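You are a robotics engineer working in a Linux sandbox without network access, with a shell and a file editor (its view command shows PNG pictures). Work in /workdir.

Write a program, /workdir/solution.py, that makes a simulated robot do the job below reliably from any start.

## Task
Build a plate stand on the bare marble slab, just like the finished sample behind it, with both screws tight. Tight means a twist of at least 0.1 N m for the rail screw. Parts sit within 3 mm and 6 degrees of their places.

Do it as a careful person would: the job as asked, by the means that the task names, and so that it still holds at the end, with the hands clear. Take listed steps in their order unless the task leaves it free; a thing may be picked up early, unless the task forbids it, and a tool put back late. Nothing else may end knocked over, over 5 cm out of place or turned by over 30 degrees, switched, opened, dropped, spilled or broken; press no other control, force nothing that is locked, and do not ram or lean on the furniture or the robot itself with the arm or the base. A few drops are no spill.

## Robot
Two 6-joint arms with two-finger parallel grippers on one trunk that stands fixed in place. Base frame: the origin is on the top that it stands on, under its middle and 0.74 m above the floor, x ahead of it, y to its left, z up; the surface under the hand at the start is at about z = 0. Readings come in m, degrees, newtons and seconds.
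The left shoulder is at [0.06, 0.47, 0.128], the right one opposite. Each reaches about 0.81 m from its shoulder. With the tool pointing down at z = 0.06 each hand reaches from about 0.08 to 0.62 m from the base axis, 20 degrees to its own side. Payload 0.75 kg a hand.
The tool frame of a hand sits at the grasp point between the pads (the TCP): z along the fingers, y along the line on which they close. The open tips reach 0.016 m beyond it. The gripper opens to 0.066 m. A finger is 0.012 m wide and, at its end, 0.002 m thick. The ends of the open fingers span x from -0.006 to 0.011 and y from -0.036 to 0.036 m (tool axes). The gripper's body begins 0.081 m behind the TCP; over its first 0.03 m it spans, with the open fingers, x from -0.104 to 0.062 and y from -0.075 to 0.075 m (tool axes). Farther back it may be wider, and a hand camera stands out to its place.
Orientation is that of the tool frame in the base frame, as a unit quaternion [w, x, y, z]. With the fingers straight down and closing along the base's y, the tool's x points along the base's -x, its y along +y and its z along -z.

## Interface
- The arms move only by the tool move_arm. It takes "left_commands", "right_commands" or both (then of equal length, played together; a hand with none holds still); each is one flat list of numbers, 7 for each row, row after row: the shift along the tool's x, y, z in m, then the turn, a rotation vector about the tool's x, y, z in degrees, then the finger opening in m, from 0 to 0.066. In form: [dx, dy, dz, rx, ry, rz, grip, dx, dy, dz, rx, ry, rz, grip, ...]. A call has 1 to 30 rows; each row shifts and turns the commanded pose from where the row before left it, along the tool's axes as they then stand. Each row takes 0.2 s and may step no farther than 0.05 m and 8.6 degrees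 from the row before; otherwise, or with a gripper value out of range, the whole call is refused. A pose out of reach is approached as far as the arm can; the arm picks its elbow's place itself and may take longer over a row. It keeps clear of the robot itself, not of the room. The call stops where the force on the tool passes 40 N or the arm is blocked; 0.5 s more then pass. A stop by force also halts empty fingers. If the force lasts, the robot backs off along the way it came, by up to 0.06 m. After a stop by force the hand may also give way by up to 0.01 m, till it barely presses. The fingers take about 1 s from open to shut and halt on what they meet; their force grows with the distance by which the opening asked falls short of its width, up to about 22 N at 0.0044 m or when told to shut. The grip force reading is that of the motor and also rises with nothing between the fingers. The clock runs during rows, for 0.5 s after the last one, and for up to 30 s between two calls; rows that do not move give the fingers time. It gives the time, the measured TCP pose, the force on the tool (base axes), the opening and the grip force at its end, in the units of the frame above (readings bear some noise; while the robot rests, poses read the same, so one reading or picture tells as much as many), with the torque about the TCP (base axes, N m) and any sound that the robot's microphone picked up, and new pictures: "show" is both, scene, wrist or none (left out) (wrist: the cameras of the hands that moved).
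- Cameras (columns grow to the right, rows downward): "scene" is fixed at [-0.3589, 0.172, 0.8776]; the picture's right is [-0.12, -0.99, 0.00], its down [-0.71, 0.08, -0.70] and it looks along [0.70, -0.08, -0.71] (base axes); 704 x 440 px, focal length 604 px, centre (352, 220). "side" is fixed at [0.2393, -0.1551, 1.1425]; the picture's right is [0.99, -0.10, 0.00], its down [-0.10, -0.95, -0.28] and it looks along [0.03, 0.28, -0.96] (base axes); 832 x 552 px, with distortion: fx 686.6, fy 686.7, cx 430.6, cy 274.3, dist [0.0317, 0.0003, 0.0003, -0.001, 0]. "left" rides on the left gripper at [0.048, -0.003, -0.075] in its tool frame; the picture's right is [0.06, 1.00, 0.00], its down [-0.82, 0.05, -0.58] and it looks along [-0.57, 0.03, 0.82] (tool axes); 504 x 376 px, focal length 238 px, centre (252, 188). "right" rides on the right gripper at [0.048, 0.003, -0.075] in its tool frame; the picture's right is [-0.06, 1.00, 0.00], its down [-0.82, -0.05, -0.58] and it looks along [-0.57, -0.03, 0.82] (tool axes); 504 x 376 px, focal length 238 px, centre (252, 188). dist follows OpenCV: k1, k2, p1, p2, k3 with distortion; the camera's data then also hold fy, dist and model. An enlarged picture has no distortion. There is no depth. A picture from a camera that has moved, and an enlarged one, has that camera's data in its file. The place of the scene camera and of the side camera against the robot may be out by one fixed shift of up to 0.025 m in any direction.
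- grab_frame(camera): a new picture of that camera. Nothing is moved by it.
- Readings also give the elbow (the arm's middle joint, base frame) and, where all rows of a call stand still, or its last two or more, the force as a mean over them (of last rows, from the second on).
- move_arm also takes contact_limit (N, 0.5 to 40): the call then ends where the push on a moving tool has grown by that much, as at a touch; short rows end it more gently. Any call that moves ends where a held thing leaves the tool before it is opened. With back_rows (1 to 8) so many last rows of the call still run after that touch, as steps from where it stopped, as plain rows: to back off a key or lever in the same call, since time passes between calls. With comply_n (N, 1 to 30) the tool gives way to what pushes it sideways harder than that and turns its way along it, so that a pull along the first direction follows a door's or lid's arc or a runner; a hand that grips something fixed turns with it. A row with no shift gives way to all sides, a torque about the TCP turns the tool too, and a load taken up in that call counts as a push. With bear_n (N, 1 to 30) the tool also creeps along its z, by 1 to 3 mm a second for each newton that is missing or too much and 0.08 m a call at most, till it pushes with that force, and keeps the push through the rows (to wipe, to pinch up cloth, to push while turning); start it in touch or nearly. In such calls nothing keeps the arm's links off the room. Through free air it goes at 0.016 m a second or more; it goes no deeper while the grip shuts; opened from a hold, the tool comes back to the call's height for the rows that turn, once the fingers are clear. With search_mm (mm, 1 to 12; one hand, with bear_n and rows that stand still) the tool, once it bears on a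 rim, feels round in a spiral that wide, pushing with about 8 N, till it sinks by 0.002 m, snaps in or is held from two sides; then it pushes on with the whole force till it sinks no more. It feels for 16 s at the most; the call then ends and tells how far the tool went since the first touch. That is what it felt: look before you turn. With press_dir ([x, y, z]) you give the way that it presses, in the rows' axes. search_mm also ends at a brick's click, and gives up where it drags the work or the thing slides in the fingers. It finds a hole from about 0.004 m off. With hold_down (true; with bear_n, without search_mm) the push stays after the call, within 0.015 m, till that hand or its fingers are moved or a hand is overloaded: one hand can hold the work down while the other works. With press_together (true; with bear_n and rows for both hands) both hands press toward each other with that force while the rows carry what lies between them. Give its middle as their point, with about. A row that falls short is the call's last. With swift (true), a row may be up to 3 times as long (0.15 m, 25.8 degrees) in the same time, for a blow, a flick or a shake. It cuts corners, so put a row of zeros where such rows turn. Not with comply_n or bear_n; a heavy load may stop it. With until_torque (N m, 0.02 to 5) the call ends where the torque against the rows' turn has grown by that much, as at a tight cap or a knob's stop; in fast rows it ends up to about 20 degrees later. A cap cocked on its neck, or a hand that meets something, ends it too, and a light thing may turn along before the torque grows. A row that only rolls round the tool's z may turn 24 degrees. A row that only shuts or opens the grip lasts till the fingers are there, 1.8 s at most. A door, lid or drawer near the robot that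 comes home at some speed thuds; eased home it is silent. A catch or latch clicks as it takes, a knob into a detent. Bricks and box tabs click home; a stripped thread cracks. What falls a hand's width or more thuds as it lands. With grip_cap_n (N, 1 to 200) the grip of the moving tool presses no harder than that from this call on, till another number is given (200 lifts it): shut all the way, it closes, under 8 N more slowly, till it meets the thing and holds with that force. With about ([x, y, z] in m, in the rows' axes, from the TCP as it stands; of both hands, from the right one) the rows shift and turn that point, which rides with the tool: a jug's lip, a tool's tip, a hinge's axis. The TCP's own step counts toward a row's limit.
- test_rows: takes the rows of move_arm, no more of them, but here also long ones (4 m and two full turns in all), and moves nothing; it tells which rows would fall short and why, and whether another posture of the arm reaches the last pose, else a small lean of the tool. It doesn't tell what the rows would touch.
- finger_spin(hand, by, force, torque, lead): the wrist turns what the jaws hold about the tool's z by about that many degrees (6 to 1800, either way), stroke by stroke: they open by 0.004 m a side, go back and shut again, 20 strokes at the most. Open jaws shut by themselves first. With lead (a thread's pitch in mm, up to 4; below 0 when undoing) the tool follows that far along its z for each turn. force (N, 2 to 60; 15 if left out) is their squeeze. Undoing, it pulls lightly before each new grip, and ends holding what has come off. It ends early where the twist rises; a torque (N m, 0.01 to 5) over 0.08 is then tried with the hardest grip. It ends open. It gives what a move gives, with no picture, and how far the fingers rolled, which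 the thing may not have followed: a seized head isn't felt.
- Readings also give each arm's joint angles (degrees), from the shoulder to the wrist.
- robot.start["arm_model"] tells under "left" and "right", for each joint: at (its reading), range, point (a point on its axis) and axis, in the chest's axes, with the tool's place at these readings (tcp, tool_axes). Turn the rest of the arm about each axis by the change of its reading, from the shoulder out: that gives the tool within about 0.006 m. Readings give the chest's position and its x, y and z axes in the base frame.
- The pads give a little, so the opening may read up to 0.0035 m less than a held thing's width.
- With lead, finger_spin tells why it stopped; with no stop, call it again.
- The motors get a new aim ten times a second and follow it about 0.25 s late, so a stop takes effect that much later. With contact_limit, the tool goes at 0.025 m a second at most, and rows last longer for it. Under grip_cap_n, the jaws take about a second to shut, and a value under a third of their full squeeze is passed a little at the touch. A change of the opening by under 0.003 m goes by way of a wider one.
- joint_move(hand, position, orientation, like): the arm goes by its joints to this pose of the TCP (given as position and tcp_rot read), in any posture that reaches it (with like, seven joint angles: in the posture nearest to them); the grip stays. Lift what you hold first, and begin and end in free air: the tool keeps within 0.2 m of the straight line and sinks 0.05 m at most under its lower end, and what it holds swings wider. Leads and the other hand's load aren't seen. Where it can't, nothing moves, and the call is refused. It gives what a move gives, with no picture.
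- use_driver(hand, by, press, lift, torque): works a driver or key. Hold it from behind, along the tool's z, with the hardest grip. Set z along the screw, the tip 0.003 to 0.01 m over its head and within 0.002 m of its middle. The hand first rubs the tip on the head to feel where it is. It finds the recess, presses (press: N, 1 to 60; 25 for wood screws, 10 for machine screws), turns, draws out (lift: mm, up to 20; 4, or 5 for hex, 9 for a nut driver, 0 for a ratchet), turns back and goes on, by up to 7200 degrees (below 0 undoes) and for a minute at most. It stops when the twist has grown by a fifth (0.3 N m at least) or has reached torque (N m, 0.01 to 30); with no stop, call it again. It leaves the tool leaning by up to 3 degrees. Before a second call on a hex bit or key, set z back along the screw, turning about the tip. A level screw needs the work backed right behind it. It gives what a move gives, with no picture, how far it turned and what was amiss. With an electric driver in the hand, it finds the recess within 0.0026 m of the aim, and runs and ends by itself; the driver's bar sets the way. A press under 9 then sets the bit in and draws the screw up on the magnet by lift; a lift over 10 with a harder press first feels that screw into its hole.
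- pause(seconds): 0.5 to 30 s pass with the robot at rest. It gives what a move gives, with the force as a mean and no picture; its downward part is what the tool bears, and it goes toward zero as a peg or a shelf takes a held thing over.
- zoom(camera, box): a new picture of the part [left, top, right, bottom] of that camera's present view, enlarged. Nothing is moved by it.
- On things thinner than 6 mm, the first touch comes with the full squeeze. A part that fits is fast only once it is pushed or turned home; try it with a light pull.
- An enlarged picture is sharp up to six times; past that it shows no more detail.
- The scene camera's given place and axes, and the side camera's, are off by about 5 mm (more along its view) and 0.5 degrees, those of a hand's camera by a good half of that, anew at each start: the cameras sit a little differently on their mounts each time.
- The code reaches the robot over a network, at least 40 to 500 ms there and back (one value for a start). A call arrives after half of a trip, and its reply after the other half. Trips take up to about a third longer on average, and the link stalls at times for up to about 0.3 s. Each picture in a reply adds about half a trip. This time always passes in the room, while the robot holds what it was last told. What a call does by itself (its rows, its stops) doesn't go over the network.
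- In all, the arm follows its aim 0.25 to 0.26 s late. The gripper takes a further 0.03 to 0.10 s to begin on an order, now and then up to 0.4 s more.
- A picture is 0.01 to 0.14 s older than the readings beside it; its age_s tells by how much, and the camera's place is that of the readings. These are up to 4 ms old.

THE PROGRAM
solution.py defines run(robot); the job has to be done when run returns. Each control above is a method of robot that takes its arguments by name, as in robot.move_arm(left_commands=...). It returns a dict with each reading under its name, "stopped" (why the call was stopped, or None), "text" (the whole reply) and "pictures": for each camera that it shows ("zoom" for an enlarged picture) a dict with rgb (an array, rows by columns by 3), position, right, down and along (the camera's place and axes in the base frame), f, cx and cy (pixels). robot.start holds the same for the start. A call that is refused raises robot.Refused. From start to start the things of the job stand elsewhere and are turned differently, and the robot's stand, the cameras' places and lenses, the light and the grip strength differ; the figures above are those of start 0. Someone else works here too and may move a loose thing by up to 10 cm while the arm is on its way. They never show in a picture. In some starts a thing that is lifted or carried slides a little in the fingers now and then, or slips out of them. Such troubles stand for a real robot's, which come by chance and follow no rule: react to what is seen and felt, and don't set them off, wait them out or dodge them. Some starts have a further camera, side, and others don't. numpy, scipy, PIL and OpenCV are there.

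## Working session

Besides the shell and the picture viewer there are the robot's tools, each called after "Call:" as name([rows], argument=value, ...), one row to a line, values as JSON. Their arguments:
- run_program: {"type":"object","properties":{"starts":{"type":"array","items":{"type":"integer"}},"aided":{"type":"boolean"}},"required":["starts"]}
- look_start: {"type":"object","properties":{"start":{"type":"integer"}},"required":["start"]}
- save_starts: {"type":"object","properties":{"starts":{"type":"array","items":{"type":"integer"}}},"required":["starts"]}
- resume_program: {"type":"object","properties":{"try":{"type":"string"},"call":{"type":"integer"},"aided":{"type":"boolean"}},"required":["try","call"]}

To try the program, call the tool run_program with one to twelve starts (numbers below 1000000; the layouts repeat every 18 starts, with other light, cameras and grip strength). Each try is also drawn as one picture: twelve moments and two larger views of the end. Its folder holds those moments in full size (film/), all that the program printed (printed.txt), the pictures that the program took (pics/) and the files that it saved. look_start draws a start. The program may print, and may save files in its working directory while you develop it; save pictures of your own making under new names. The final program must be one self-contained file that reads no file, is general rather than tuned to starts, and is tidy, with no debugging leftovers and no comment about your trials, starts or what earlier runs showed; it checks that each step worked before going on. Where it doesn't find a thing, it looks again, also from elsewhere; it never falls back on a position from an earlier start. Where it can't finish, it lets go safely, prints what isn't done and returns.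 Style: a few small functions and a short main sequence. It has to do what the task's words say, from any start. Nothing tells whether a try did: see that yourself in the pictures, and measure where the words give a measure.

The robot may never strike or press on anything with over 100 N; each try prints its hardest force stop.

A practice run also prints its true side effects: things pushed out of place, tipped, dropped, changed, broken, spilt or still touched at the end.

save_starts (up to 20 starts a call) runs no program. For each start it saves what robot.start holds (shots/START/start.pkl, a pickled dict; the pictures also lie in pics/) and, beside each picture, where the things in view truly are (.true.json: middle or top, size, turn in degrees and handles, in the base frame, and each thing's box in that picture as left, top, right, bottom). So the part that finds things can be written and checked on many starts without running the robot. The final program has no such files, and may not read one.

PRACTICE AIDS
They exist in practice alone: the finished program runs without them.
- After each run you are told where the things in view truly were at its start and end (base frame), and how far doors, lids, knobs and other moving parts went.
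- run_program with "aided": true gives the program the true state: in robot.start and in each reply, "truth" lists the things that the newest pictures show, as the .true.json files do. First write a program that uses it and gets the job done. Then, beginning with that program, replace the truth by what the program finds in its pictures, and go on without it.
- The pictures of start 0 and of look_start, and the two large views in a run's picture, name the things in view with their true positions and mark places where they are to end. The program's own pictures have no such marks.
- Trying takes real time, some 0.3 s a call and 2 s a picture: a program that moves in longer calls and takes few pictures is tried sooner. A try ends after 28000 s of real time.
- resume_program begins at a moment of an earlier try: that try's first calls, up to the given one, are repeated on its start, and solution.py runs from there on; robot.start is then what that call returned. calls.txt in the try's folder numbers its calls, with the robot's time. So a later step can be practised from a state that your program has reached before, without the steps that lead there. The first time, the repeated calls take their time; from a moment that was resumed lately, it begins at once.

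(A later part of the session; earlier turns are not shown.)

Call:
run_program(starts=[21,23,24,43,29,30,31,32,26,33,27,20], aided=true)

```text
start 21: the program ran to its end; ended at 414 s after 311 calls; force stops 0; side effects: none; picture: runs/053_start21/film.png
truly, at the start (base frame, m): beech rail middle [0.369, 0.336, 0.01], turned -80.0 degrees; short peg middle [0.222, 0.416, 0.039], turned 68.0 degrees; short peg middle [0.209, 0.383, 0.039], turned 68.0 degrees; short peg middle [0.195, 0.349, 0.039], turned 68.0 degrees; short peg middle [0.182, 0.316, 0.039], turned 68.0 degrees; short peg middle [0.169, 0.282, 0.039], turned 68.0 degrees; beech rail middle [0.501, 0.375, 0.01], turned -70.0 degrees; long peg middle [0.267, 0.398, 0.059], turned 68.0 degrees; long peg middle [0.253, 0.365, 0.059], turned 68.0 degrees; long peg middle [0.24, 0.331, 0.059], turned 68.0 degrees; long peg middle [0.227, 0.298, 0.059], turned 68.0 degrees; long peg middle [0.213, 0.265, 0.059], turned 68.0 degrees; cutlery beaker middle [0.537, 0.137, 0.043], turned 82.0 degrees; rail screw middle [0.154, 0.245, 0.022], turned 68.0 degrees; rail screw middle [0.199, 0.227, 0.022], turned 68.0 degrees; filter bowl middle [0.36, -0.428, 0.08], turned -90.0 degrees
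truly, at the end (base frame, m): beech rail middle [0.309, 0.03, 0.028], turned -90.0 degrees; short peg middle [0.222, 0.417, 0.039], turned 68.0 degrees; short peg middle [0.209, 0.383, 0.039], turned 68.0 degrees; short peg middle [0.195, 0.35, 0.039], turned 68.0 degrees; short peg middle [0.182, 0.316, 0.039], turned 68.0 degrees; short peg middle [0.168, 0.283, 0.039], turned 68.0 degrees; beech rail middle [0.391, 0.03, 0.028], turned -89.0 degrees; long peg middle [0.267, 0.399, 0.059], turned 68.0 degrees; long peg middle [0.253, 0.365, 0.059], turned 68.0 degrees; long peg middle [0.24, 0.332, 0.059], turned 68.0 degrees; long peg middle [0.226, 0.299, 0.059], turned 68.0 degrees; long peg middle [0.213, 0.265, 0.059], turned 68.0 degrees; cutlery beaker middle [0.35, -0.122, 0.061], turned 53.0 degrees; rail screw middle [0.153, 0.246, 0.022], turned 68.0 degrees; rail screw middle [0.392, 0.13, 0.042], turned -162.0 degrees; filter bowl middle [0.36, -0.428, 0.08], turned -90.0 degrees
That did not work: the screw is not seen on the rail
That did not work: the fingers missed the screw
That did not work: the fingers missed the screw
That did not work: the fingers missed the screw
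That did not work: the fingers missed the screw
That did not work: the fingers missed the screw
Stopped (giving up). Not done: placing a screw, placing a screw, placing a peg, placing a peg, placing a peg, placing a peg, placing a peg, placing a peg, placing a peg, placing a peg, placing a peg, placing a peg, tightening a screw, tightening a screw
b1 r4 r1 !240 !253 !266 !279 !292 !305 | 311 calls 488 s

start 23: the program ran to its end; ended at 1135 s after 766 calls; force stops 0; side effects: none; picture: runs/053_start23/film.png
truly, at the start (base frame, m): beech rail middle [0.361, 0.354, 0.01], turned -94.0 degrees; short peg middle [0.179, 0.393, 0.039], turned 91.0 degrees; short peg middle [0.179, 0.357, 0.039], turned 91.0 degrees; short peg middle [0.18, 0.321, 0.039], turned 91.0 degrees; short peg middle [0.18, 0.285, 0.039], turned 91.0 degrees; short peg middle [0.181, 0.249, 0.039], turned 91.0 degrees; beech rail middle [0.505, 0.309, 0.01], turned -71.0 degrees; long peg middle [0.227, 0.393, 0.059], turned 91.0 degrees; long peg middle [0.227, 0.357, 0.059], turned 91.0 degrees; long peg middle [0.228, 0.321, 0.059], turned 91.0 degrees; long peg middle [0.228, 0.285, 0.059], turned 91.0 degrees; long peg middle [0.229, 0.249, 0.059], turned 91.0 degrees; cutlery beaker middle [0.491, 0.115, 0.043], turned -62.0 degrees; rail screw middle [0.181, 0.209, 0.022], turned 91.0 degrees; rail screw middle [0.229, 0.209, 0.022], turned 91.0 degrees; filter bowl middle [0.36, -0.428, 0.08], turned -90.0 degrees
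truly, at the end (base frame, m): beech rail middle [0.306, 0.031, 0.028], turned -89.0 degrees; short peg middle [0.307, -0.046, 0.056], turned -15.0 degrees; short peg middle [0.307, -0.008, 0.056], turned 105.0 degrees; short peg middle [0.306, 0.031, 0.056], turned 108.0 degrees; short peg middle [0.306, 0.069, 0.056], turned 105.0 degrees; short peg middle [0.305, 0.107, 0.055], turned 90.0 degrees; beech rail middle [0.391, 0.031, 0.028], turned -90.0 degrees; long peg middle [0.392, -0.045, 0.076], turned 121.0 degrees; long peg middle [0.392, -0.007, 0.076], turned 92.0 degrees; long peg middle [0.391, 0.031, 0.076], turned 90.0 degrees; long peg middle [0.391, 0.069, 0.076], turned 92.0 degrees; long peg middle [0.391, 0.108, 0.075], turned 75.0 degrees; cutlery beaker middle [0.35, -0.12, 0.061], turned -76.0 degrees; rail screw middle [0.306, 0.135, 0.026], turned 45.0 degrees; rail screw middle [0.39, 0.135, 0.026], turned -112.0 degrees; filter bowl middle [0.36, -0.428, 0.08], turned -90.0 degrees
That did not work: the screw is not seen on the rail
b1 r1 r1 s1 w8 !225 s1 w8 + T + T p1 p2 p1 p2 p1 p1 p1 p1 p1 p1 | 766 calls 1298 s

start 24: the program ran to its end; ended at 1313 s after 841 calls; force stops 0; side effects: none; picture: runs/053_start24/film.png
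truly, at the start (base frame, m): beech rail middle [0.236, 0.393, 0.01], turned 64.0 degrees; short peg middle [0.415, 0.39, 0.039], turned 65.0 degrees; short peg middle [0.399, 0.358, 0.039], turned 65.0 degrees; short peg middle [0.384, 0.325, 0.039], turned 65.0 degrees; short peg middle [0.369, 0.293, 0.039], turned 65.0 degrees; short peg middle [0.354, 0.26, 0.039], turned 65.0 degrees; beech rail middle [0.539, 0.296, 0.01], turned -85.0 degrees; long peg middle [0.458, 0.37, 0.059], turned 65.0 degrees; long peg middle [0.443, 0.337, 0.059], turned 65.0 degrees; long peg middle [0.428, 0.305, 0.059], turned 65.0 degrees; long peg middle [0.412, 0.272, 0.059], turned 65.0 degrees; long peg middle [0.397, 0.24, 0.059], turned 65.0 degrees; cutlery beaker middle [0.483, 0.119, 0.043], turned -61.0 degrees; rail screw middle [0.337, 0.224, 0.022], turned 65.0 degrees; rail screw middle [0.38, 0.203, 0.022], turned 65.0 degrees; filter bowl middle [0.36, -0.428, 0.08], turned -90.0 degrees
truly, at the end (base frame, m): beech rail middle [0.308, 0.03, 0.028], turned -90.0 degrees; short peg middle [0.308, -0.047, 0.056], turned -47.0 degrees; short peg middle [0.307, -0.008, 0.056], turned -43.0 degrees; short peg middle [0.308, 0.03, 0.056], turned -45.0 degrees; short peg middle [0.308, 0.068, 0.056], turned 93.0 degrees; short peg middle [0.308, 0.105, 0.055], turned 29.0 degrees; beech rail middle [0.392, 0.03, 0.028], turned -90.0 degrees; long peg middle [0.392, -0.046, 0.076], turned 128.0 degrees; long peg middle [0.392, -0.008, 0.076], turned -61.0 degrees; long peg middle [0.392, 0.03, 0.076], turned 92.0 degrees; long peg middle [0.392, 0.068, 0.076], turned 90.0 degrees; long peg middle [0.392, 0.106, 0.075], turned 28.0 degrees; cutlery beaker middle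 [0.35, -0.121, 0.061], turned -75.0 degrees; rail screw middle [0.307, 0.134, 0.026], turned 25.0 degrees; rail screw middle [0.391, 0.134, 0.026], turned -107.0 degrees; filter bowl middle [0.36, -0.428, 0.08], turned -90.0 degrees
b1 r3 r1 s1 w8 s1 w8 + T + T p3 p2 p2 p1 p5 p3 p5 p1 p5 p2 | 841 calls 1467 s

start 43: the program ran to its end; ended at 1364 s after 912 calls; force stops 0; side effects: none; picture: runs/053_start43/film.png
truly, at the start (base frame, m): beech rail middle [0.524, 0.302, 0.01], turned 107.0 degrees; short peg middle [0.266, 0.426, 0.039], turned 88.0 degrees; short peg middle [0.265, 0.39, 0.039], turned 88.0 degrees; short peg middle [0.263, 0.354, 0.039], turned 88.0 degrees; short peg middle [0.262, 0.318, 0.039], turned 88.0 degrees; short peg middle [0.26, 0.282, 0.039], turned 88.0 degrees; beech rail middle [0.404, 0.311, 0.01], turned -83.0 degrees; long peg middle [0.314, 0.424, 0.059], turned 88.0 degrees; long peg middle [0.313, 0.388, 0.059], turned 88.0 degrees; long peg middle [0.311, 0.353, 0.059], turned 88.0 degrees; long peg middle [0.31, 0.317, 0.059], turned 88.0 degrees; long peg middle [0.308, 0.281, 0.059], turned 88.0 degrees; cutlery beaker middle [0.545, 0.123, 0.043], turned 69.0 degrees; rail screw middle [0.259, 0.243, 0.022], turned 88.0 degrees; rail screw middle [0.307, 0.241, 0.022], turned 88.0 degrees; filter bowl middle [0.36, -0.428, 0.08], turned -90.0 degrees
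truly, at the end (base frame, m): beech rail middle [0.391, 0.03, 0.028], turned 90.0 degrees; short peg middle [0.307, -0.046, 0.056], turned 107.0 degrees; short peg middle [0.307, -0.008, 0.056], turned 107.0 degrees; short peg middle [0.307, 0.03, 0.056], turned 107.0 degrees; short peg middle [0.307, 0.068, 0.056], turned 90.0 degrees; short peg middle [0.307, 0.106, 0.055], turned 61.0 degrees; beech rail middle [0.307, 0.03, 0.028], turned -90.0 degrees; long peg middle [0.392, -0.046, 0.076], turned 75.0 degrees; long peg middle [0.392, -0.008, 0.076], turned 105.0 degrees; long peg middle [0.391, 0.03, 0.076], turned 90.0 degrees; long peg middle [0.391, 0.068, 0.076], turned 91.0 degrees; long peg middle [0.391, 0.107, 0.075], turned 61.0 degrees; cutlery beaker middle [0.35, -0.121, 0.061], turned 39.0 degrees; rail screw middle [0.306, 0.134, 0.026], turned 31.0 degrees; rail screw middle [0.39, 0.135, 0.026], turned -113.0 degrees; filter bowl middle [0.36, -0.428, 0.08], turned -90.0 degrees
That did not work: the rail is not where it was
That did not work: the block is not where it was
b1 r1 !91 r1 s1 w8 s1 w8 + T + + T p3 p2 !699 p2 p1 p1 p1 p1 p1 p1 p1 | 912 calls 1555 s

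start 29: the program ran to its end; ended at 1215 s after 842 calls; force stops 0; side effects: none; picture: runs/053_start29/film.png
truly, at the start (base frame, m): beech rail middle [0.357, 0.329, 0.01], turned -110.0 degrees; short peg middle [0.179, 0.417, 0.039], turned 84.0 degrees; short peg middle [0.175, 0.381, 0.039], turned 84.0 degrees; short peg middle [0.171, 0.346, 0.039], turned 84.0 degrees; short peg middle [0.167, 0.31, 0.039], turned 84.0 degrees; short peg middle [0.164, 0.274, 0.039], turned 84.0 degrees; beech rail middle [0.476, 0.317, 0.01], turned -70.0 degrees; long peg middle [0.227, 0.412, 0.059], turned 84.0 degrees; long peg middle [0.223, 0.376, 0.059], turned 84.0 degrees; long peg middle [0.219, 0.341, 0.059], turned 84.0 degrees; long peg middle [0.215, 0.305, 0.059], turned 84.0 degrees; long peg middle [0.211, 0.269, 0.059], turned 84.0 degrees; cutlery beaker middle [0.518, 0.149, 0.043], turned -29.0 degrees; rail screw middle [0.159, 0.234, 0.022], turned 84.0 degrees; rail screw middle [0.207, 0.229, 0.022], turned 84.0 degrees; filter bowl middle [0.36, -0.428, 0.08], turned -90.0 degrees
truly, at the end (base frame, m): beech rail middle [0.393, 0.031, 0.028], turned -90.0 degrees; short peg middle [0.307, -0.045, 0.056], turned -90.0 degrees; short peg middle [0.308, -0.007, 0.056], turned 75.0 degrees; short peg middle [0.308, 0.03, 0.055], turned 105.0 degrees; short peg middle [0.308, 0.069, 0.055], turned 105.0 degrees; short peg middle [0.308, 0.107, 0.055], turned 75.0 degrees; beech rail middle [0.308, 0.031, 0.028], turned -90.0 degrees; long peg middle [0.392, -0.045, 0.076], turned 125.0 degrees; long peg middle [0.392, -0.007, 0.076], turned 90.0 degrees; long peg middle [0.392, 0.031, 0.076], turned 90.0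 degrees; long peg middle [0.393, 0.069, 0.076], turned 91.0 degrees; long peg middle [0.393, 0.107, 0.075], turned 59.0 degrees; cutlery beaker middle [0.35, -0.12, 0.061], turned -60.0 degrees; rail screw middle [0.308, 0.135, 0.026], turned 22.0 degrees; rail screw middle [0.392, 0.135, 0.026], turned -114.0 degrees; filter bowl middle [0.36, -0.428, 0.08], turned -90.0 degrees
That did not work: a pose is out of reach
b1 r4 r2 s1 w8 s1 w8 + T + T p1 p1 p1 p2 p1 p1 !711 p1 p1 p1 p3 | 842 calls 1381 s

start 30: the program ran to its end; ended at 1818 s after 1037 calls; force stops 0; side effects: none; picture: runs/053_start30/film.png
truly, at the start (base frame, m): beech rail middle [0.483, 0.345, 0.01], turned 42.0 degrees; short peg middle [0.251, 0.384, 0.039], turned 101.0 degrees; short peg middle [0.258, 0.349, 0.039], turned 101.0 degrees; short peg middle [0.265, 0.313, 0.039], turned 101.0 degrees; short peg middle [0.272, 0.278, 0.039], turned 101.0 degrees; short peg middle [0.278, 0.243, 0.039], turned 101.0 degrees; beech rail middle [0.129, 0.123, 0.01], turned 79.0 degrees; long peg middle [0.298, 0.393, 0.059], turned 101.0 degrees; long peg middle [0.305, 0.358, 0.059], turned 101.0 degrees; long peg middle [0.312, 0.322, 0.059], turned 101.0 degrees; long peg middle [0.319, 0.287, 0.059], turned 101.0 degrees; long peg middle [0.325, 0.252, 0.059], turned 101.0 degrees; cutlery beaker middle [0.531, 0.118, 0.043], turned 162.0 degrees; rail screw middle [0.286, 0.203, 0.022], turned 101.0 degrees; rail screw middle [0.333, 0.212, 0.022], turned 101.0 degrees; bare marble slab middle [0.35, 0.0, 0.016], turned -90.0 degrees
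truly, at the end (base frame, m): beech rail middle [0.392, 0.03, 0.028], turned -90.0 degrees; short peg middle [0.307, -0.046, 0.056], turned 105.0 degrees; short peg middle [0.307, -0.008, 0.056], turned 91.0 degrees; short peg middle [0.306, 0.03, 0.056], turned 91.0 degrees; short peg middle [0.306, 0.068, 0.056], turned 107.0 degrees; short peg middle [0.305, 0.106, 0.055], turned 90.0 degrees; beech rail middle [0.306, 0.03, 0.028], turned 90.0 degrees; long peg middle [0.392, -0.045, 0.076], turned 130.0 degrees; long peg middle [0.392, -0.008, 0.076], turned 91.0 degrees; long peg middle [0.392, 0.03, 0.076], turned 91.0 degrees; long peg middle [0.391, 0.069, 0.076], turned 91.0 degrees; long peg middle [0.391, 0.107, 0.075], turned 74.0 degrees; cutlery beaker middle [0.35, -0.121, 0.061], turned 147.0 degrees; rail screw middle [0.306, 0.134, 0.026], turned 34.0 degrees; rail screw middle [0.39, 0.135, 0.026], turned -109.0 degrees; filter bowl middle [0.36, -0.428, 0.08], turned -90.0 degrees
That did not work: the block is not where it was
b3 r7 r1 s1 w8 s1 w8 + T + + T p4 !775 p4 p2 p1 p1 p1 p1 p1 p2 p1 | 1037 calls 1999 s

start 31: the program ran to its end; ended at 1231 s after 783 calls; force stops 0; side effects: wf bowl sediment is still touched; wf bowl carbon is still touched; picture: runs/053_start31/film.png
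truly, at the start (base frame, m): beech rail middle [0.241, 0.297, 0.01], turned 104.0 degrees; short peg middle [0.061, 0.277, 0.039], turned 100.0 degrees; short peg middle [0.067, 0.241, 0.039], turned 100.0 degrees; short peg middle [0.073, 0.206, 0.039], turned 100.0 degrees; short peg middle [0.079, 0.17, 0.039], turned 100.0 degrees; short peg middle [0.085, 0.135, 0.039], turned 100.0 degrees; beech rail middle [0.369, 0.375, 0.01], turned 62.0 degrees; long peg middle [0.108, 0.285, 0.059], turned 100.0 degrees; long peg middle [0.114, 0.249, 0.059], turned 100.0 degrees; long peg middle [0.12, 0.214, 0.059], turned 100.0 degrees; long peg middle [0.126, 0.178, 0.059], turned 100.0 degrees; long peg middle [0.132, 0.143, 0.059], turned 100.0 degrees; cutlery beaker middle [0.419, 0.185, 0.043], turned 97.0 degrees; rail screw middle [0.092, 0.095, 0.022], turned 100.0 degrees; rail screw middle [0.139, 0.103, 0.022], turned 100.0 degrees; filter bowl middle [0.26, -0.428, 0.08], turned -90.0 degrees
truly, at the end (base frame, m): beech rail middle [0.209, 0.03, 0.028], turned 89.0 degrees; short peg middle [0.208, -0.046, 0.056], turned 120.0 degrees; short peg middle [0.208, -0.007, 0.056], turned 119.0 degrees; short peg middle [0.209, 0.03, 0.056], turned 119.0 degrees; short peg middle [0.209, 0.068, 0.056], turned 104.0 degrees; short peg middle [0.21, 0.106, 0.055], turned 105.0 degrees; beech rail middle [0.292, 0.03, 0.028], turned -90.0 degrees; long peg middle [0.293, -0.046, 0.076], turned 116.0 degrees; long peg middle [0.292, -0.008, 0.076], turned 105.0 degrees; long peg middle [0.292, 0.03, 0.076], turned 105.0 degrees; long peg middle [0.292, 0.068, 0.076], turned 104.0 degrees; long peg middle [0.292, 0.106, 0.075], turned 105.0 degrees;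 cutlery beaker middle [0.25, -0.121, 0.061], turned 67.0 degrees; rail screw middle [0.209, 0.135, 0.026], turned 66.0 degrees; rail screw middle [0.293, 0.135, 0.026], turned -79.0 degrees; filter bowl middle [0.26, -0.428, 0.08], turned -90.0 degrees
That did not work: the rail is not where it was
b1 r4 !112 r3 s1 w8 s1 w8 + T + T p1 p1 p1 p1 p1 p1 p1 p1 p1 p1 | 783 calls 1735 s

start 32: the program ran to its end; ended at 1503 s after 1004 calls; force stops 0; side effects: none; picture: runs/053_start32/film.png
truly, at the start (base frame, m): beech rail middle [0.35, 0.306, 0.01], turned -90.0 degrees; short peg middle [0.217, 0.412, 0.039], turned 100.0 degrees; short peg middle [0.223, 0.376, 0.039], turned 100.0 degrees; short peg middle [0.229, 0.341, 0.039], turned 100.0 degrees; short peg middle [0.235, 0.305, 0.039], turned 100.0 degrees; short peg middle [0.241, 0.27, 0.039], turned 100.0 degrees; beech rail middle [0.462, 0.376, 0.01], turned 75.0 degrees; long peg middle [0.265, 0.42, 0.059], turned 100.0 degrees; long peg middle [0.271, 0.384, 0.059], turned 100.0 degrees; long peg middle [0.277, 0.349, 0.059], turned 100.0 degrees; long peg middle [0.283, 0.313, 0.059], turned 100.0 degrees; long peg middle [0.289, 0.278, 0.059], turned 100.0 degrees; cutlery beaker middle [0.483, 0.117, 0.043], turned -61.0 degrees; rail screw middle [0.248, 0.23, 0.022], turned 100.0 degrees; rail screw middle [0.295, 0.238, 0.022], turned 100.0 degrees; filter bowl middle [0.36, -0.428, 0.08], turned -90.0 degrees
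truly, at the end (base frame, m): beech rail middle [0.392, 0.03, 0.028], turned 90.0 degrees; short peg middle [0.308, -0.046, 0.056], turned 105.0 degrees; short peg middle [0.307, -0.008, 0.056], turned 90.0 degrees; short peg middle [0.308, 0.03, 0.056], turned 93.0 degrees; short peg middle [0.308, 0.068, 0.055], turned 107.0 degrees; short peg middle [0.308, 0.106, 0.055], turned 75.0 degrees; beech rail middle [0.307, 0.03, 0.028], turned -90.0 degrees; long peg middle [0.392, -0.045, 0.076], turned 60.0 degrees; long peg middle [0.392, -0.008, 0.076], turned 91.0 degrees; long peg middle [0.392, 0.03, 0.076], turned 91.0 degrees; long peg middle [0.391, 0.068, 0.075], turned 90.0 degrees; long peg middle [0.392, 0.106, 0.075], turned 60.0 degrees; cutlery beaker middle [0.35, -0.121, 0.061], turned -74.0 degrees; rail screw middle [0.306, 0.134, 0.026], turned 25.0 degrees; rail screw middle [0.39, 0.135, 0.026], turned -121.0 degrees; filter bowl middle [0.36, -0.428, 0.08], turned -90.0 degrees
b3 r2 r1 s1 w8 s1 w8 + + T + + T p2 p1 p1 p1 p1 p1 p1 p1 p2 p1 | 1004 calls 1727 s

start 26: the program ran to its end; ended at 1305 s after 776 calls; force stops 0; side effects: none; picture: runs/053_start26/film.png
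truly, at the start (base frame, m): beech rail middle [0.374, 0.387, 0.01], turned 94.0 degrees; short peg middle [0.268, 0.4, 0.039], turned 57.0 degrees; short peg middle [0.249, 0.369, 0.039], turned 57.0 degrees; short peg middle [0.229, 0.339, 0.039], turned 57.0 degrees; short peg middle [0.21, 0.309, 0.039], turned 57.0 degrees; short peg middle [0.19, 0.279, 0.039], turned 57.0 degrees; beech rail middle [0.543, 0.38, 0.01], turned -71.0 degrees; long peg middle [0.309, 0.373, 0.059], turned 57.0 degrees; long peg middle [0.289, 0.343, 0.059], turned 57.0 degrees; long peg middle [0.27, 0.313, 0.059], turned 57.0 degrees; long peg middle [0.25, 0.283, 0.059], turned 57.0 degrees; long peg middle [0.23, 0.253, 0.059], turned 57.0 degrees; cutlery beaker middle [0.43, 0.216, 0.043], turned 29.0 degrees; rail screw middle [0.168, 0.245, 0.022], turned 57.0 degrees; rail screw middle [0.209, 0.219, 0.022], turned 57.0 degrees; filter bowl middle [0.36, -0.428, 0.08], turned -90.0 degrees
truly, at the end (base frame, m): beech rail middle [0.309, 0.031, 0.028], turned 90.0 degrees; short peg middle [0.308, -0.045, 0.056], turned -48.0 degrees; short peg middle [0.308, -0.007, 0.056], turned -31.0 degrees; short peg middle [0.309, 0.03, 0.056], turned 105.0 degrees; short peg middle [0.309, 0.069, 0.056], turned 105.0 degrees; short peg middle [0.309, 0.107, 0.055], turned 46.0 degrees; beech rail middle [0.393, 0.03, 0.028], turned -90.0 degrees; long peg middle [0.392, -0.046, 0.076], turned 127.0 degrees; long peg middle [0.393, -0.008, 0.076], turned 92.0 degrees; long peg middle [0.393, 0.03, 0.076], turned 92.0 degrees; long peg middle [0.393, 0.068, 0.076], turned 90.0 degrees; long peg middle [0.393, 0.106, 0.075], turned 46.0 degrees; cutlery beaker middle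 [0.35, -0.121, 0.061], turned -2.0 degrees; rail screw middle [0.309, 0.135, 0.026], turned 23.0 degrees; rail screw middle [0.393, 0.134, 0.026], turned -112.0 degrees; filter bowl middle [0.36, -0.428, 0.08], turned -90.0 degrees
b1 r1 r2 s1 w8 s1 w8 + T + T p2 p4 p2 p1 p1 p2 p1 p1 p1 p1 | 776 calls 1439 s

start 33: the program ran to its end; ended at 1522 s after 778 calls; force stops 0; side effects: none; picture: runs/053_start33/film.png
truly, at the start (base frame, m): beech rail middle [0.144, 0.225, 0.01], turned 58.0 degrees; short peg middle [0.305, 0.435, 0.039], turned 88.0 degrees; short peg middle [0.304, 0.399, 0.039], turned 88.0 degrees; short peg middle [0.303, 0.363, 0.039], turned 88.0 degrees; short peg middle [0.302, 0.327, 0.039], turned 88.0 degrees; short peg middle [0.302, 0.291, 0.039], turned 88.0 degrees; beech rail middle [0.535, 0.348, 0.01], turned 68.0 degrees; long peg middle [0.353, 0.433, 0.059], turned 88.0 degrees; long peg middle [0.352, 0.398, 0.059], turned 88.0 degrees; long peg middle [0.351, 0.362, 0.059], turned 88.0 degrees; long peg middle [0.35, 0.326, 0.059], turned 88.0 degrees; long peg middle [0.349, 0.29, 0.059], turned 88.0 degrees; cutlery beaker middle [0.509, 0.159, 0.043], turned 107.0 degrees; rail screw middle [0.3, 0.251, 0.022], turned 88.0 degrees; rail screw middle [0.348, 0.25, 0.022], turned 88.0 degrees; bare marble slab middle [0.35, 0.0, 0.016], turned -90.0 degrees
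truly, at the end (base frame, m): beech rail middle [0.308, 0.03, 0.028], turned 90.0 degrees; short peg middle [0.308, -0.046, 0.056], turned 107.0 degrees; short peg middle [0.307, -0.008, 0.056], turned 90.0 degrees; short peg middle [0.308, 0.03, 0.056], turned 90.0 degrees; short peg middle [0.308, 0.068, 0.055], turned 104.0 degrees; short peg middle [0.308, 0.106, 0.055], turned 75.0 degrees; beech rail middle [0.392, 0.03, 0.028], turned -90.0 degrees; long peg middle [0.392, -0.046, 0.076], turned 127.0 degrees; long peg middle [0.392, -0.007, 0.076], turned 90.0 degrees; long peg middle [0.391, 0.031, 0.076], turned 91.0 degrees; long peg middle [0.392, 0.068, 0.076], turned 90.0 degrees; long peg middle [0.391, 0.106, 0.075], turned 46.0 degrees; cutlery beaker middle [0.35, -0.121, 0.061], turned 79.0 degrees; rail screw middle [0.307, 0.135, 0.026], turned 19.0 degrees; rail screw middle [0.391, 0.135, 0.026], turned -112.0 degrees; filter bowl middle [0.36, -0.428, 0.08], turned -90.0 degrees
b1 r1 r1 s1 w8 s1 w8 + T + T p3 p2 p2 p1 p2 p7 p1 p2 p1 p1 | 778 calls 1609 s

start 27: the program ran to its end; ended at 1311 s after 924 calls; force stops 0; side effects: none; picture: runs/053_start27/film.png
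truly, at the start (base frame, m): beech rail middle [0.312, 0.397, 0.01], turned -97.0 degrees; short peg middle [0.075, 0.361, 0.039], turned 91.0 degrees; short peg middle [0.075, 0.325, 0.039], turned 91.0 degrees; short peg middle [0.075, 0.289, 0.039], turned 91.0 degrees; short peg middle [0.076, 0.253, 0.039], turned 91.0 degrees; short peg middle [0.076, 0.217, 0.039], turned 91.0 degrees; beech rail middle [0.402, 0.431, 0.01], turned -92.0 degrees; long peg middle [0.123, 0.361, 0.059], turned 91.0 degrees; long peg middle [0.123, 0.325, 0.059], turned 91.0 degrees; long peg middle [0.123, 0.289, 0.059], turned 91.0 degrees; long peg middle [0.124, 0.253, 0.059], turned 91.0 degrees; long peg middle [0.124, 0.217, 0.059], turned 91.0 degrees; cutlery beaker middle [0.389, 0.232, 0.043], turned -122.0 degrees; rail screw middle [0.077, 0.177, 0.022], turned 91.0 degrees; rail screw middle [0.125, 0.177, 0.022], turned 91.0 degrees; filter bowl middle [0.26, -0.482, 0.08], turned -89.0 degrees
truly, at the end (base frame, m): beech rail middle [0.207, 0.08, 0.028], turned -90.0 degrees; short peg middle [0.207, 0.005, 0.056], turned 106.0 degrees; short peg middle [0.207, 0.043, 0.056], turned 104.0 degrees; short peg middle [0.207, 0.08, 0.056], turned 105.0 degrees; short peg middle [0.207, 0.119, 0.056], turned 104.0 degrees; short peg middle [0.207, 0.156, 0.055], turned 103.0 degrees; beech rail middle [0.291, 0.081, 0.028], turned -89.0 degrees; long peg middle [0.291, 0.005, 0.076], turned 106.0 degrees; long peg middle [0.291, 0.043, 0.076], turned 106.0 degrees; long peg middle [0.291, 0.081, 0.076], turned 106.0 degrees; long peg middle [0.29, 0.119, 0.076], turned 104.0 degrees; long peg middle [0.29, 0.157, 0.075], turned 94.0 degrees; cutlery beaker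 middle [0.25, -0.07, 0.061], turned -165.0 degrees; rail screw middle [0.206, 0.185, 0.026], turned 67.0 degrees; rail screw middle [0.29, 0.185, 0.026], turned -82.0 degrees; filter bowl middle [0.26, -0.482, 0.08], turned -89.0 degrees
b1 r7 r5 s1 w8 s1 w8 + T + T p2 p1 p1 p2 p2 p1 p1 p1 p1 p1 | 924 calls 1558 s

start 20: the program ran to its end; ended at 1545 s after 991 calls; force stops 0; side effects: none; picture: runs/053_start20/film.png
truly, at the start (base frame, m): beech rail middle [0.082, 0.241, 0.01], turned -112.0 degrees; short peg middle [0.299, 0.454, 0.039], turned 87.0 degrees; short peg middle [0.298, 0.418, 0.039], turned 87.0 degrees; short peg middle [0.296, 0.382, 0.039], turned 87.0 degrees; short peg middle [0.294, 0.346, 0.039], turned 87.0 degrees; short peg middle [0.292, 0.31, 0.039], turned 87.0 degrees; beech rail middle [0.464, 0.287, 0.01], turned -106.0 degrees; long peg middle [0.347, 0.451, 0.059], turned 87.0 degrees; long peg middle [0.345, 0.416, 0.059], turned 87.0 degrees; long peg middle [0.344, 0.38, 0.059], turned 87.0 degrees; long peg middle [0.342, 0.344, 0.059], turned 87.0 degrees; long peg middle [0.34, 0.308, 0.059], turned 87.0 degrees; cutlery beaker middle [0.491, 0.096, 0.043], turned 83.0 degrees; rail screw middle [0.29, 0.27, 0.022], turned 87.0 degrees; rail screw middle [0.338, 0.268, 0.022], turned 87.0 degrees; filter bowl middle [0.36, -0.428, 0.08], turned -90.0 degrees
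truly, at the end (base frame, m): beech rail middle [0.31, 0.031, 0.028], turned -91.0 degrees; short peg middle [0.309, -0.045, 0.056], turned 105.0 degrees; short peg middle [0.31, -0.007, 0.056], turned 89.0 degrees; short peg middle [0.31, 0.031, 0.056], turned 90.0 degrees; short peg middle [0.311, 0.069, 0.055], turned 104.0 degrees; short peg middle [0.311, 0.107, 0.055], turned 46.0 degrees; beech rail middle [0.394, 0.03, 0.028], turned -91.0 degrees; long peg middle [0.393, -0.046, 0.076], turned 122.0 degrees; long peg middle [0.394, -0.008, 0.076], turned 92.0 degrees; long peg middle [0.394, 0.03, 0.076], turned 89.0 degrees; long peg middle [0.394, 0.068, 0.076], turned 89.0 degrees; long peg middle [0.395, 0.106, 0.075], turned 44.0 degrees; cutlery beaker middle [0.35, -0.12, 0.061], turned 67.0 degrees; rail screw middle [0.31, 0.135, 0.026], turned 9.0 degrees; rail screw middle [0.394, 0.135, 0.026], turned -115.0 degrees; filter bowl middle [0.36, -0.428, 0.08], turned -90.0 degrees
b5 r1 r1 s1 w8 s1 w8 + T + + + T p2 p1 p1 p1 p1 p1 p1 p1 p1 p4 | 991 calls 1801 s
```

```bash
cd /workdir; awk '/=== mount screw/{f=1} f' runs/053_start21/trace.txt | cut -c1-170 | head -130
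```

```text
139 === mount screw 3
140    grip [0] spin -180 q [ 59.   -4.1 131.8  -0.   52.3 128.3]
143    refit block #0 390 0.63 [-0.3  0.2  1.1  0.  -0.2 -0.2]
148    holding op 9.9 24.3
152    refit rail #0 121 0.85 [ 0.   0.1  0.5  0.  -0.   0. ]
153    ! zoom 2.51 times; it has an f, cx and cy of its own F None
153    in hand True #2 24 0.62 [ 0.2 -2.7  0.1 -3.7 -0.5 -0. ] [ 0.7  0.2 40.8] true [392. 134.] z[56. 88.] tilt 0 yaw -90.0
154      hv [-0. -0. 27.] at [ 0.3  0.6 25.4] F [-6.4, 7.4, -2.3] op 9.9
155      hv [ 0. -0. 35.] at [ 0.1  0.3 36.1] F [1.4, -2.1, -4.3] op 9.9
156      hv [-0. -0. 27.] at [-0.1  1.  25. ] F [-2.3, 1.5, 0.8] op 9.9
157      hv [ 0. -0. 35.] at [-0.5  1.  35.4] F [1.7, -1.8, -4.5] op 9.9
158      hv [-0. -0. 27.] at [ 0.  -0.2 27.3] F [2.4, -1.0, 3.3] op 9.9
159      to [-0. -0. 17.] at [ 0.4 -2.7 22.2] F [0.0, -2.7, 10.1] op 9.9
159    lower False 22.2
161    refit rail #0 121 0.83 [ 0.1 -0.1  0.5  0.   0.   0. ]
162    ! zoom 2.51 times; it has an f, cx and cy of its own F None
162    in hand True #0 22 0.52 [-0.4  1.4  0.1  1.8  0.6  0. ] [ 2.1 -0.2 40.7] true [392. 134.] z[52. 86.] tilt 9 yaw -90.0
163      hv [ 0. -0. 27.] at [ 0.1  0.7 26.5] F [8.3, -8.2, -0.3] op 9.9
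164      to [-0.  0. 17.] at [ 0.5 -2.4 22. ] F [0.5, -0.1, 8.6] op 9.9
164    lower False 22.0
166    refit rail #0 114 0.80 [-0.3 -0.   0.4  0.  -0.   0. ]
167    ! zoom 2.51 times; it has an f, cx and cy of its own F None
167    in hand True #0 27 0.61 [-0.1  1.5  0.1  2.1  0.2  0. ] [ 3.6 -0.3 40.6] true [393. 134.] z[52. 85.] tilt 11 yaw -90.0
168      hv [ 0.  -0.4 27. ] at [-0.4 -1.  28. ] F [8.1, -8.4, -1.1] op 9.9
169      hv [ 0.  -0.4 35. ] at [ 0.1  0.3 34.7] F [0.5, -2.2, -4.7] op 9.9
170      hv [ 0.  -0.4 27. ] at [-0.3 -0.3 28.1] F [0.7, -1.1, 2.8] op 9.9
171      to [ 0.  -0.4 17. ] at [ 1.  -4.  21.4] F [-0.9, -1.2, 8.2] op 9.9
171    lower False 21.4
173    refit rail #0 120 0.83 [ 0.1  0.3  0.4  0.1 -0.  -0. ]
174    ! zoom 2.51 times; it has an f, cx and cy of its own F None
174    in hand True #0 27 0.59 [ 0.1  1.5  0.2  2.1 -0.1  0. ] [ 5.2 -0.2 40.5] true [393. 133.] z[51. 85.] tilt 14 yaw -90.0
175      hv [ 0.3  0.4 27. ] at [ 0.6  1.8 29.6] F [6.5, -6.5, -0.2] op 9.9
176      hv [ 0.3  0.5 35. ] at [ 0.8  0.4 36. ] F [2.7, -2.1, -3.3] op 9.9
177      hv [ 0.3  0.4 27. ] at [ 1.3 -0.4 26.6] F [0.8, -1.5, 3.1] op 9.9
178      hv [ 0.3  0.5 35. ] at [ 0.8  0.7 34.1] F [0.3, -1.6, -5.1] op 9.9
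179      hv [ 0.3  0.4 27. ] at [ 0.7 -0.1 27.2] F [0.7, -0.1, 2.9] op 9.9
180      to [ 0.3  0.4 17. ] at [ 1.2 -2.7 21.6] F [4.1, -5.2, 11.7] op 9.9
180    lower False 21.6
182    refit rail #0 123 0.85 [-0.2 -0.1  0.4  0.  -0.   0.1]
183    ! zoom 2.51 times; it has an f, cx and cy of its own F None
183    in hand True #1 30 0.62 [ 0.2  2.7  0.1  4.  -0.3  0. ] [ 7.9  0.1 40.3] true [393. 134.] z[52. 86.] tilt 16 yaw -90.0
184      hv [-0.7 -0.1 27. ] at [-1.3 -0.4 28.2] F [7.1, -7.8, -1.0] op 9.9
185      to [-0.7 -0.1 17. ] at [-0.9 -1.  21.6] F [-3.5, 2.9, 8.4] op 9.9
185    lower False 21.6
187    refit rail #0 128 0.90 [-0.1 -0.1  0.3  0.  -0.  -0.1]
188    ! zoom 2.51 times; it has an f, cx and cy of its own F None
188    in hand True #0 24 0.50 [-0.   0.4  0.   0.7  0.1 -0. ] [ 8.3  0.  40.2] true [390. 134.] z[52. 85.] tilt 13 yaw -89.0
189      hv [ 0.7 -0.4 27. ] at [ 0.6 -0.1 26.7] F [-0.1, 1.2, 2.8] op 9.9
190      to [ 0.7 -0.4 17. ] at [ 1.3 -3.2 21.2] F [1.1, -0.3, 6.7] op 9.9
190    lower False 21.2
192    refit rail #0 115 0.83 [-0.2  0.2  0.3  0.1 -0.   0.1]
193    ! zoom 2.51 times; it has an f, cx and cy of its own F None
193    in hand True #0 28 0.58 [-0.1  0.5  0.   0.8 -0.   0. ] [ 8.8 -0.  40.1] true [393. 134.] z[54. 88.] tilt 15 yaw -89.0
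194      hv [-0.2  0.9 27. ] at [ 0.7  1.  26.8] F [-1.0, 0.0, 0.6] op 9.9
195      hv [-0.2  0.9 35. ] at [ 0.1  0.7 34.3] F [0.9, -0.4, -4.8] op 9.9
196      hv [-0.2  0.9 27. ] at [-0.1 -0.1 26.9] F [0.8, -1.5, 2.7] op 9.9
197      hv [-0.2  0.9 35. ] at [-0.3  2.  35.1] F [-0.2, -0.2, -4.8] op 9.9
198      hv [-0.2  0.9 27. ] at [-0.5  0.9 28.6] F [0.3, -0.1, 2.9] op 9.9
199      to [-0.2  0.9 17. ] at [-0.  -0.7 21.3] F [2.3, -2.8, 8.1] op 9.9
199    lower False 21.3
201    refit rail #0 119 0.84 [ 0.3 -0.3  0.5 -0.  -0.   0.1]
202    ! zoom 2.51 times; it has an f, cx and cy of its own F None
202    in hand True #0 30 0.60 [-0.2  1.   0.1  1.4  0.3 -0. ] [ 9.8 -0.2 39.9] true [391. 136.] z[52. 86.] tilt 18 yaw -89.0
203      hv [-0.5 -0.9 27. ] at [-0.9 -0.2 27.4] F [0.4, -1.3, 3.3] op 9.9
204      hv [-0.5 -0.9 35. ] at [-0.9 -0.9 35.5] F [1.1, -0.6, -5.4] op 9.9
205      hv [-0.5 -0.9 27. ] at [ 0.2 -0.8 26.9] F [0.0, 1.1, 1.7] op 9.9
206      to [-0.5 -0.9 17. ] at [ 0.2 -2.9 20.5] F [2.7, -3.1, 7.8] op 9.9
206    lower False 20.5
208    refit rail #0 119 0.82 [-0.4  0.1  0.4  0.  -0.  -0. ]
209    ! zoom 2.51 times; it has an f, cx and cy of its own F None
209    in hand True #0 29 0.58 [-0.2  1.4  0.1  1.8  0.4 -0.1] [11.1 -0.4 39.5] true [391. 134.] z[52. 86.] tilt 22 yaw -89.0
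210      hv [ 1.   0.4 27. ] at [-0.   0.3 26.7] F [7.7, -6.5, -1.0] op 9.9
211      hv [ 1.   0.4 35. ] at [ 0.8 -0.5 34.8] F [1.0, -0.9, -5.4] op 9.9
212      hv [ 1.   0.4 27. ] at [ 1.8 -1.2 27.3] F [1.0, -0.4, 2.8] op 9.9
213      hv [ 1.   0.4 35. ] at [ 1.   0.5 35.3] F [0.8, -2.0, -4.8] op 9.9
214      hv [ 1.   0.4 27. ] at [ 0.3  0.6 26.3] F [-1.1, 1.3, 1.7] op 9.9
215      to [ 1.   0.4 17. ] at [ 0.8 -1.9 20.1] F [0.7, -1.0, 6.3] op 9.9
215    lower False 20.1
217    refit rail #0 123 0.85 [ 0.1 -0.2  0.1 -0.   0.  -0. ]
218    ! zoom 2.51 times; it has an f, cx and cy of its own F None
218    in hand True #3 27 0.50 [-0.1  7.4  0.4 10.3  0.3  0. ] [18.3 -0.5 37.7] true [392. 134.] z[52. 86.] tilt 25 yaw -88.0
219      hv [-1.   0.4 27. ] at [-0.7  1.2 26.6] F [7.3, -6.3, -1.3] op 9.9
220      hv [-1.   0.4 35. ] at [-0.4  0.5 35.1] F [1.5, -1.9, -4.1] op 9.9
221      hv [-1.   0.4 27. ] at [-0.8  0.9 27.5] F [0.9, -0.4, 2.5] op 9.9
222      to [-1.   0.4 17. ] at [-0.1 -2.  20.4] F [1.0, -1.1, 6.2] op 9.9
222    lower False 20.4
224    refit rail #0 119 0.86 [-0.5 -0.   0.4 -0.  -0.   0.3]
225    ! zoom 2.51 times; it has an f, cx and cy of its own F None
225    in hand True #0 20 0.37 [ 0.1 -0.4 -0.1 -0.5 -0.1  0. ] [18.  -0.5 38. ] true [391. 132.] z[52. 86.] tilt 20 yaw -88.0
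226      hv [ 0.5 -1.1 27. ] at [-0.4 -1.  27.2] F [0.4, -0.3, 2.5] op 9.9
227      hv [ 0.5 -1.1 35. ] at [ 0.5 -0.6 35.3] F [0.7, -1.2, -5.3] op 9.9
228      hv [ 0.5 -1.1 27. ] at [-0.  -0.9 26.7] F [-1.1, 0.4, 2.3] op 9.9
229      to [ 0.5 -1.1 17. ] at [ 0.5 -2.  20. ] F [0.0, -0.5, 5.2] op 9.9
229    lower False 20.0
231    refit rail #0 121 0.83 [-0.3  0.   0.4  0.1 -0.   0.2]
232    ! zoom 2.51 times; it has an f, cx and cy of its own F None
232    in hand True #2 19 0.35 [ 0.1 -2.9  0.1 -4.  -0.1 -0. ] [15.3 -0.4 39. ] true [390. 132.] z[51. 85.] tilt 22 yaw -88.0
233      hv [ 0.4  1.2 27. ] at [ 0.8  1.1 27.3] F [-6.3, 5.3, -1.6] op 9.9
234      to [ 0.4  1.2 17. ] at [ 1.  -1.  19.2] F [-0.6, 0.0, 4.2] op 9.9
235      to [ 0.4  1.2 11. ] at [ 0.6 -4.3 16.7] F [1.5, -3.3, 8.8] op 9.9
235    lower True 16.7
240    refit rail #0 184 0.84 [0.2 0.2 0.3 0.  0.  0. ]
240 TROUBLE in sight : the screw is not seen on the rail
244 === mount screw 3
245    grip [0] spin 60 q [44.6 27.5 83.7  0.1 68.7 16.2]
249    refit slab #0 49 0.98 [ 0.4  0.1  0.  -0.   0.  -0.8]
253 TROUBLE in fetch : the fingers missed the screw
257 === mount screw 3
258    grip [0] spin 60 q [44.4 27.9 83.2  0.1 68.9 15.1]
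262    refit slab #0 47 0.96 [ 0.1  0.2  0.   0.  -0.  -0. ]
266 TROUBLE in fetch : the fingers missed the screw
270 === mount screw 3
271    grip [0] spin 60 q [44.4 27.9 83.2  0.1 68.9 15.1]
275    refit slab #0 46 0.92 [ 0.3  0.1  0.  -0.   0.   0. ]
279 TROUBLE in fetch : the fingers missed the screw
283 === mount screw 3
284    grip [0] spin 60 q [44.3 27.9 83.2  0.1 68.9 15.1]
288    refit slab #0 45 0.92 [ 0. -0.  0.  0. -0.  0.]
292 TROUBLE in fetch : the fingers missed the screw
296 === mount screw 3
297    grip [0] spin 60 q [44.3 27.9 83.2  0.1 68.9 15.1]
301    refit slab #0 45 0.92 [ 0.1 -0.3  0.  -0.   0.   0. ]
305 TROUBLE in fetch : the fingers missed the screw
```

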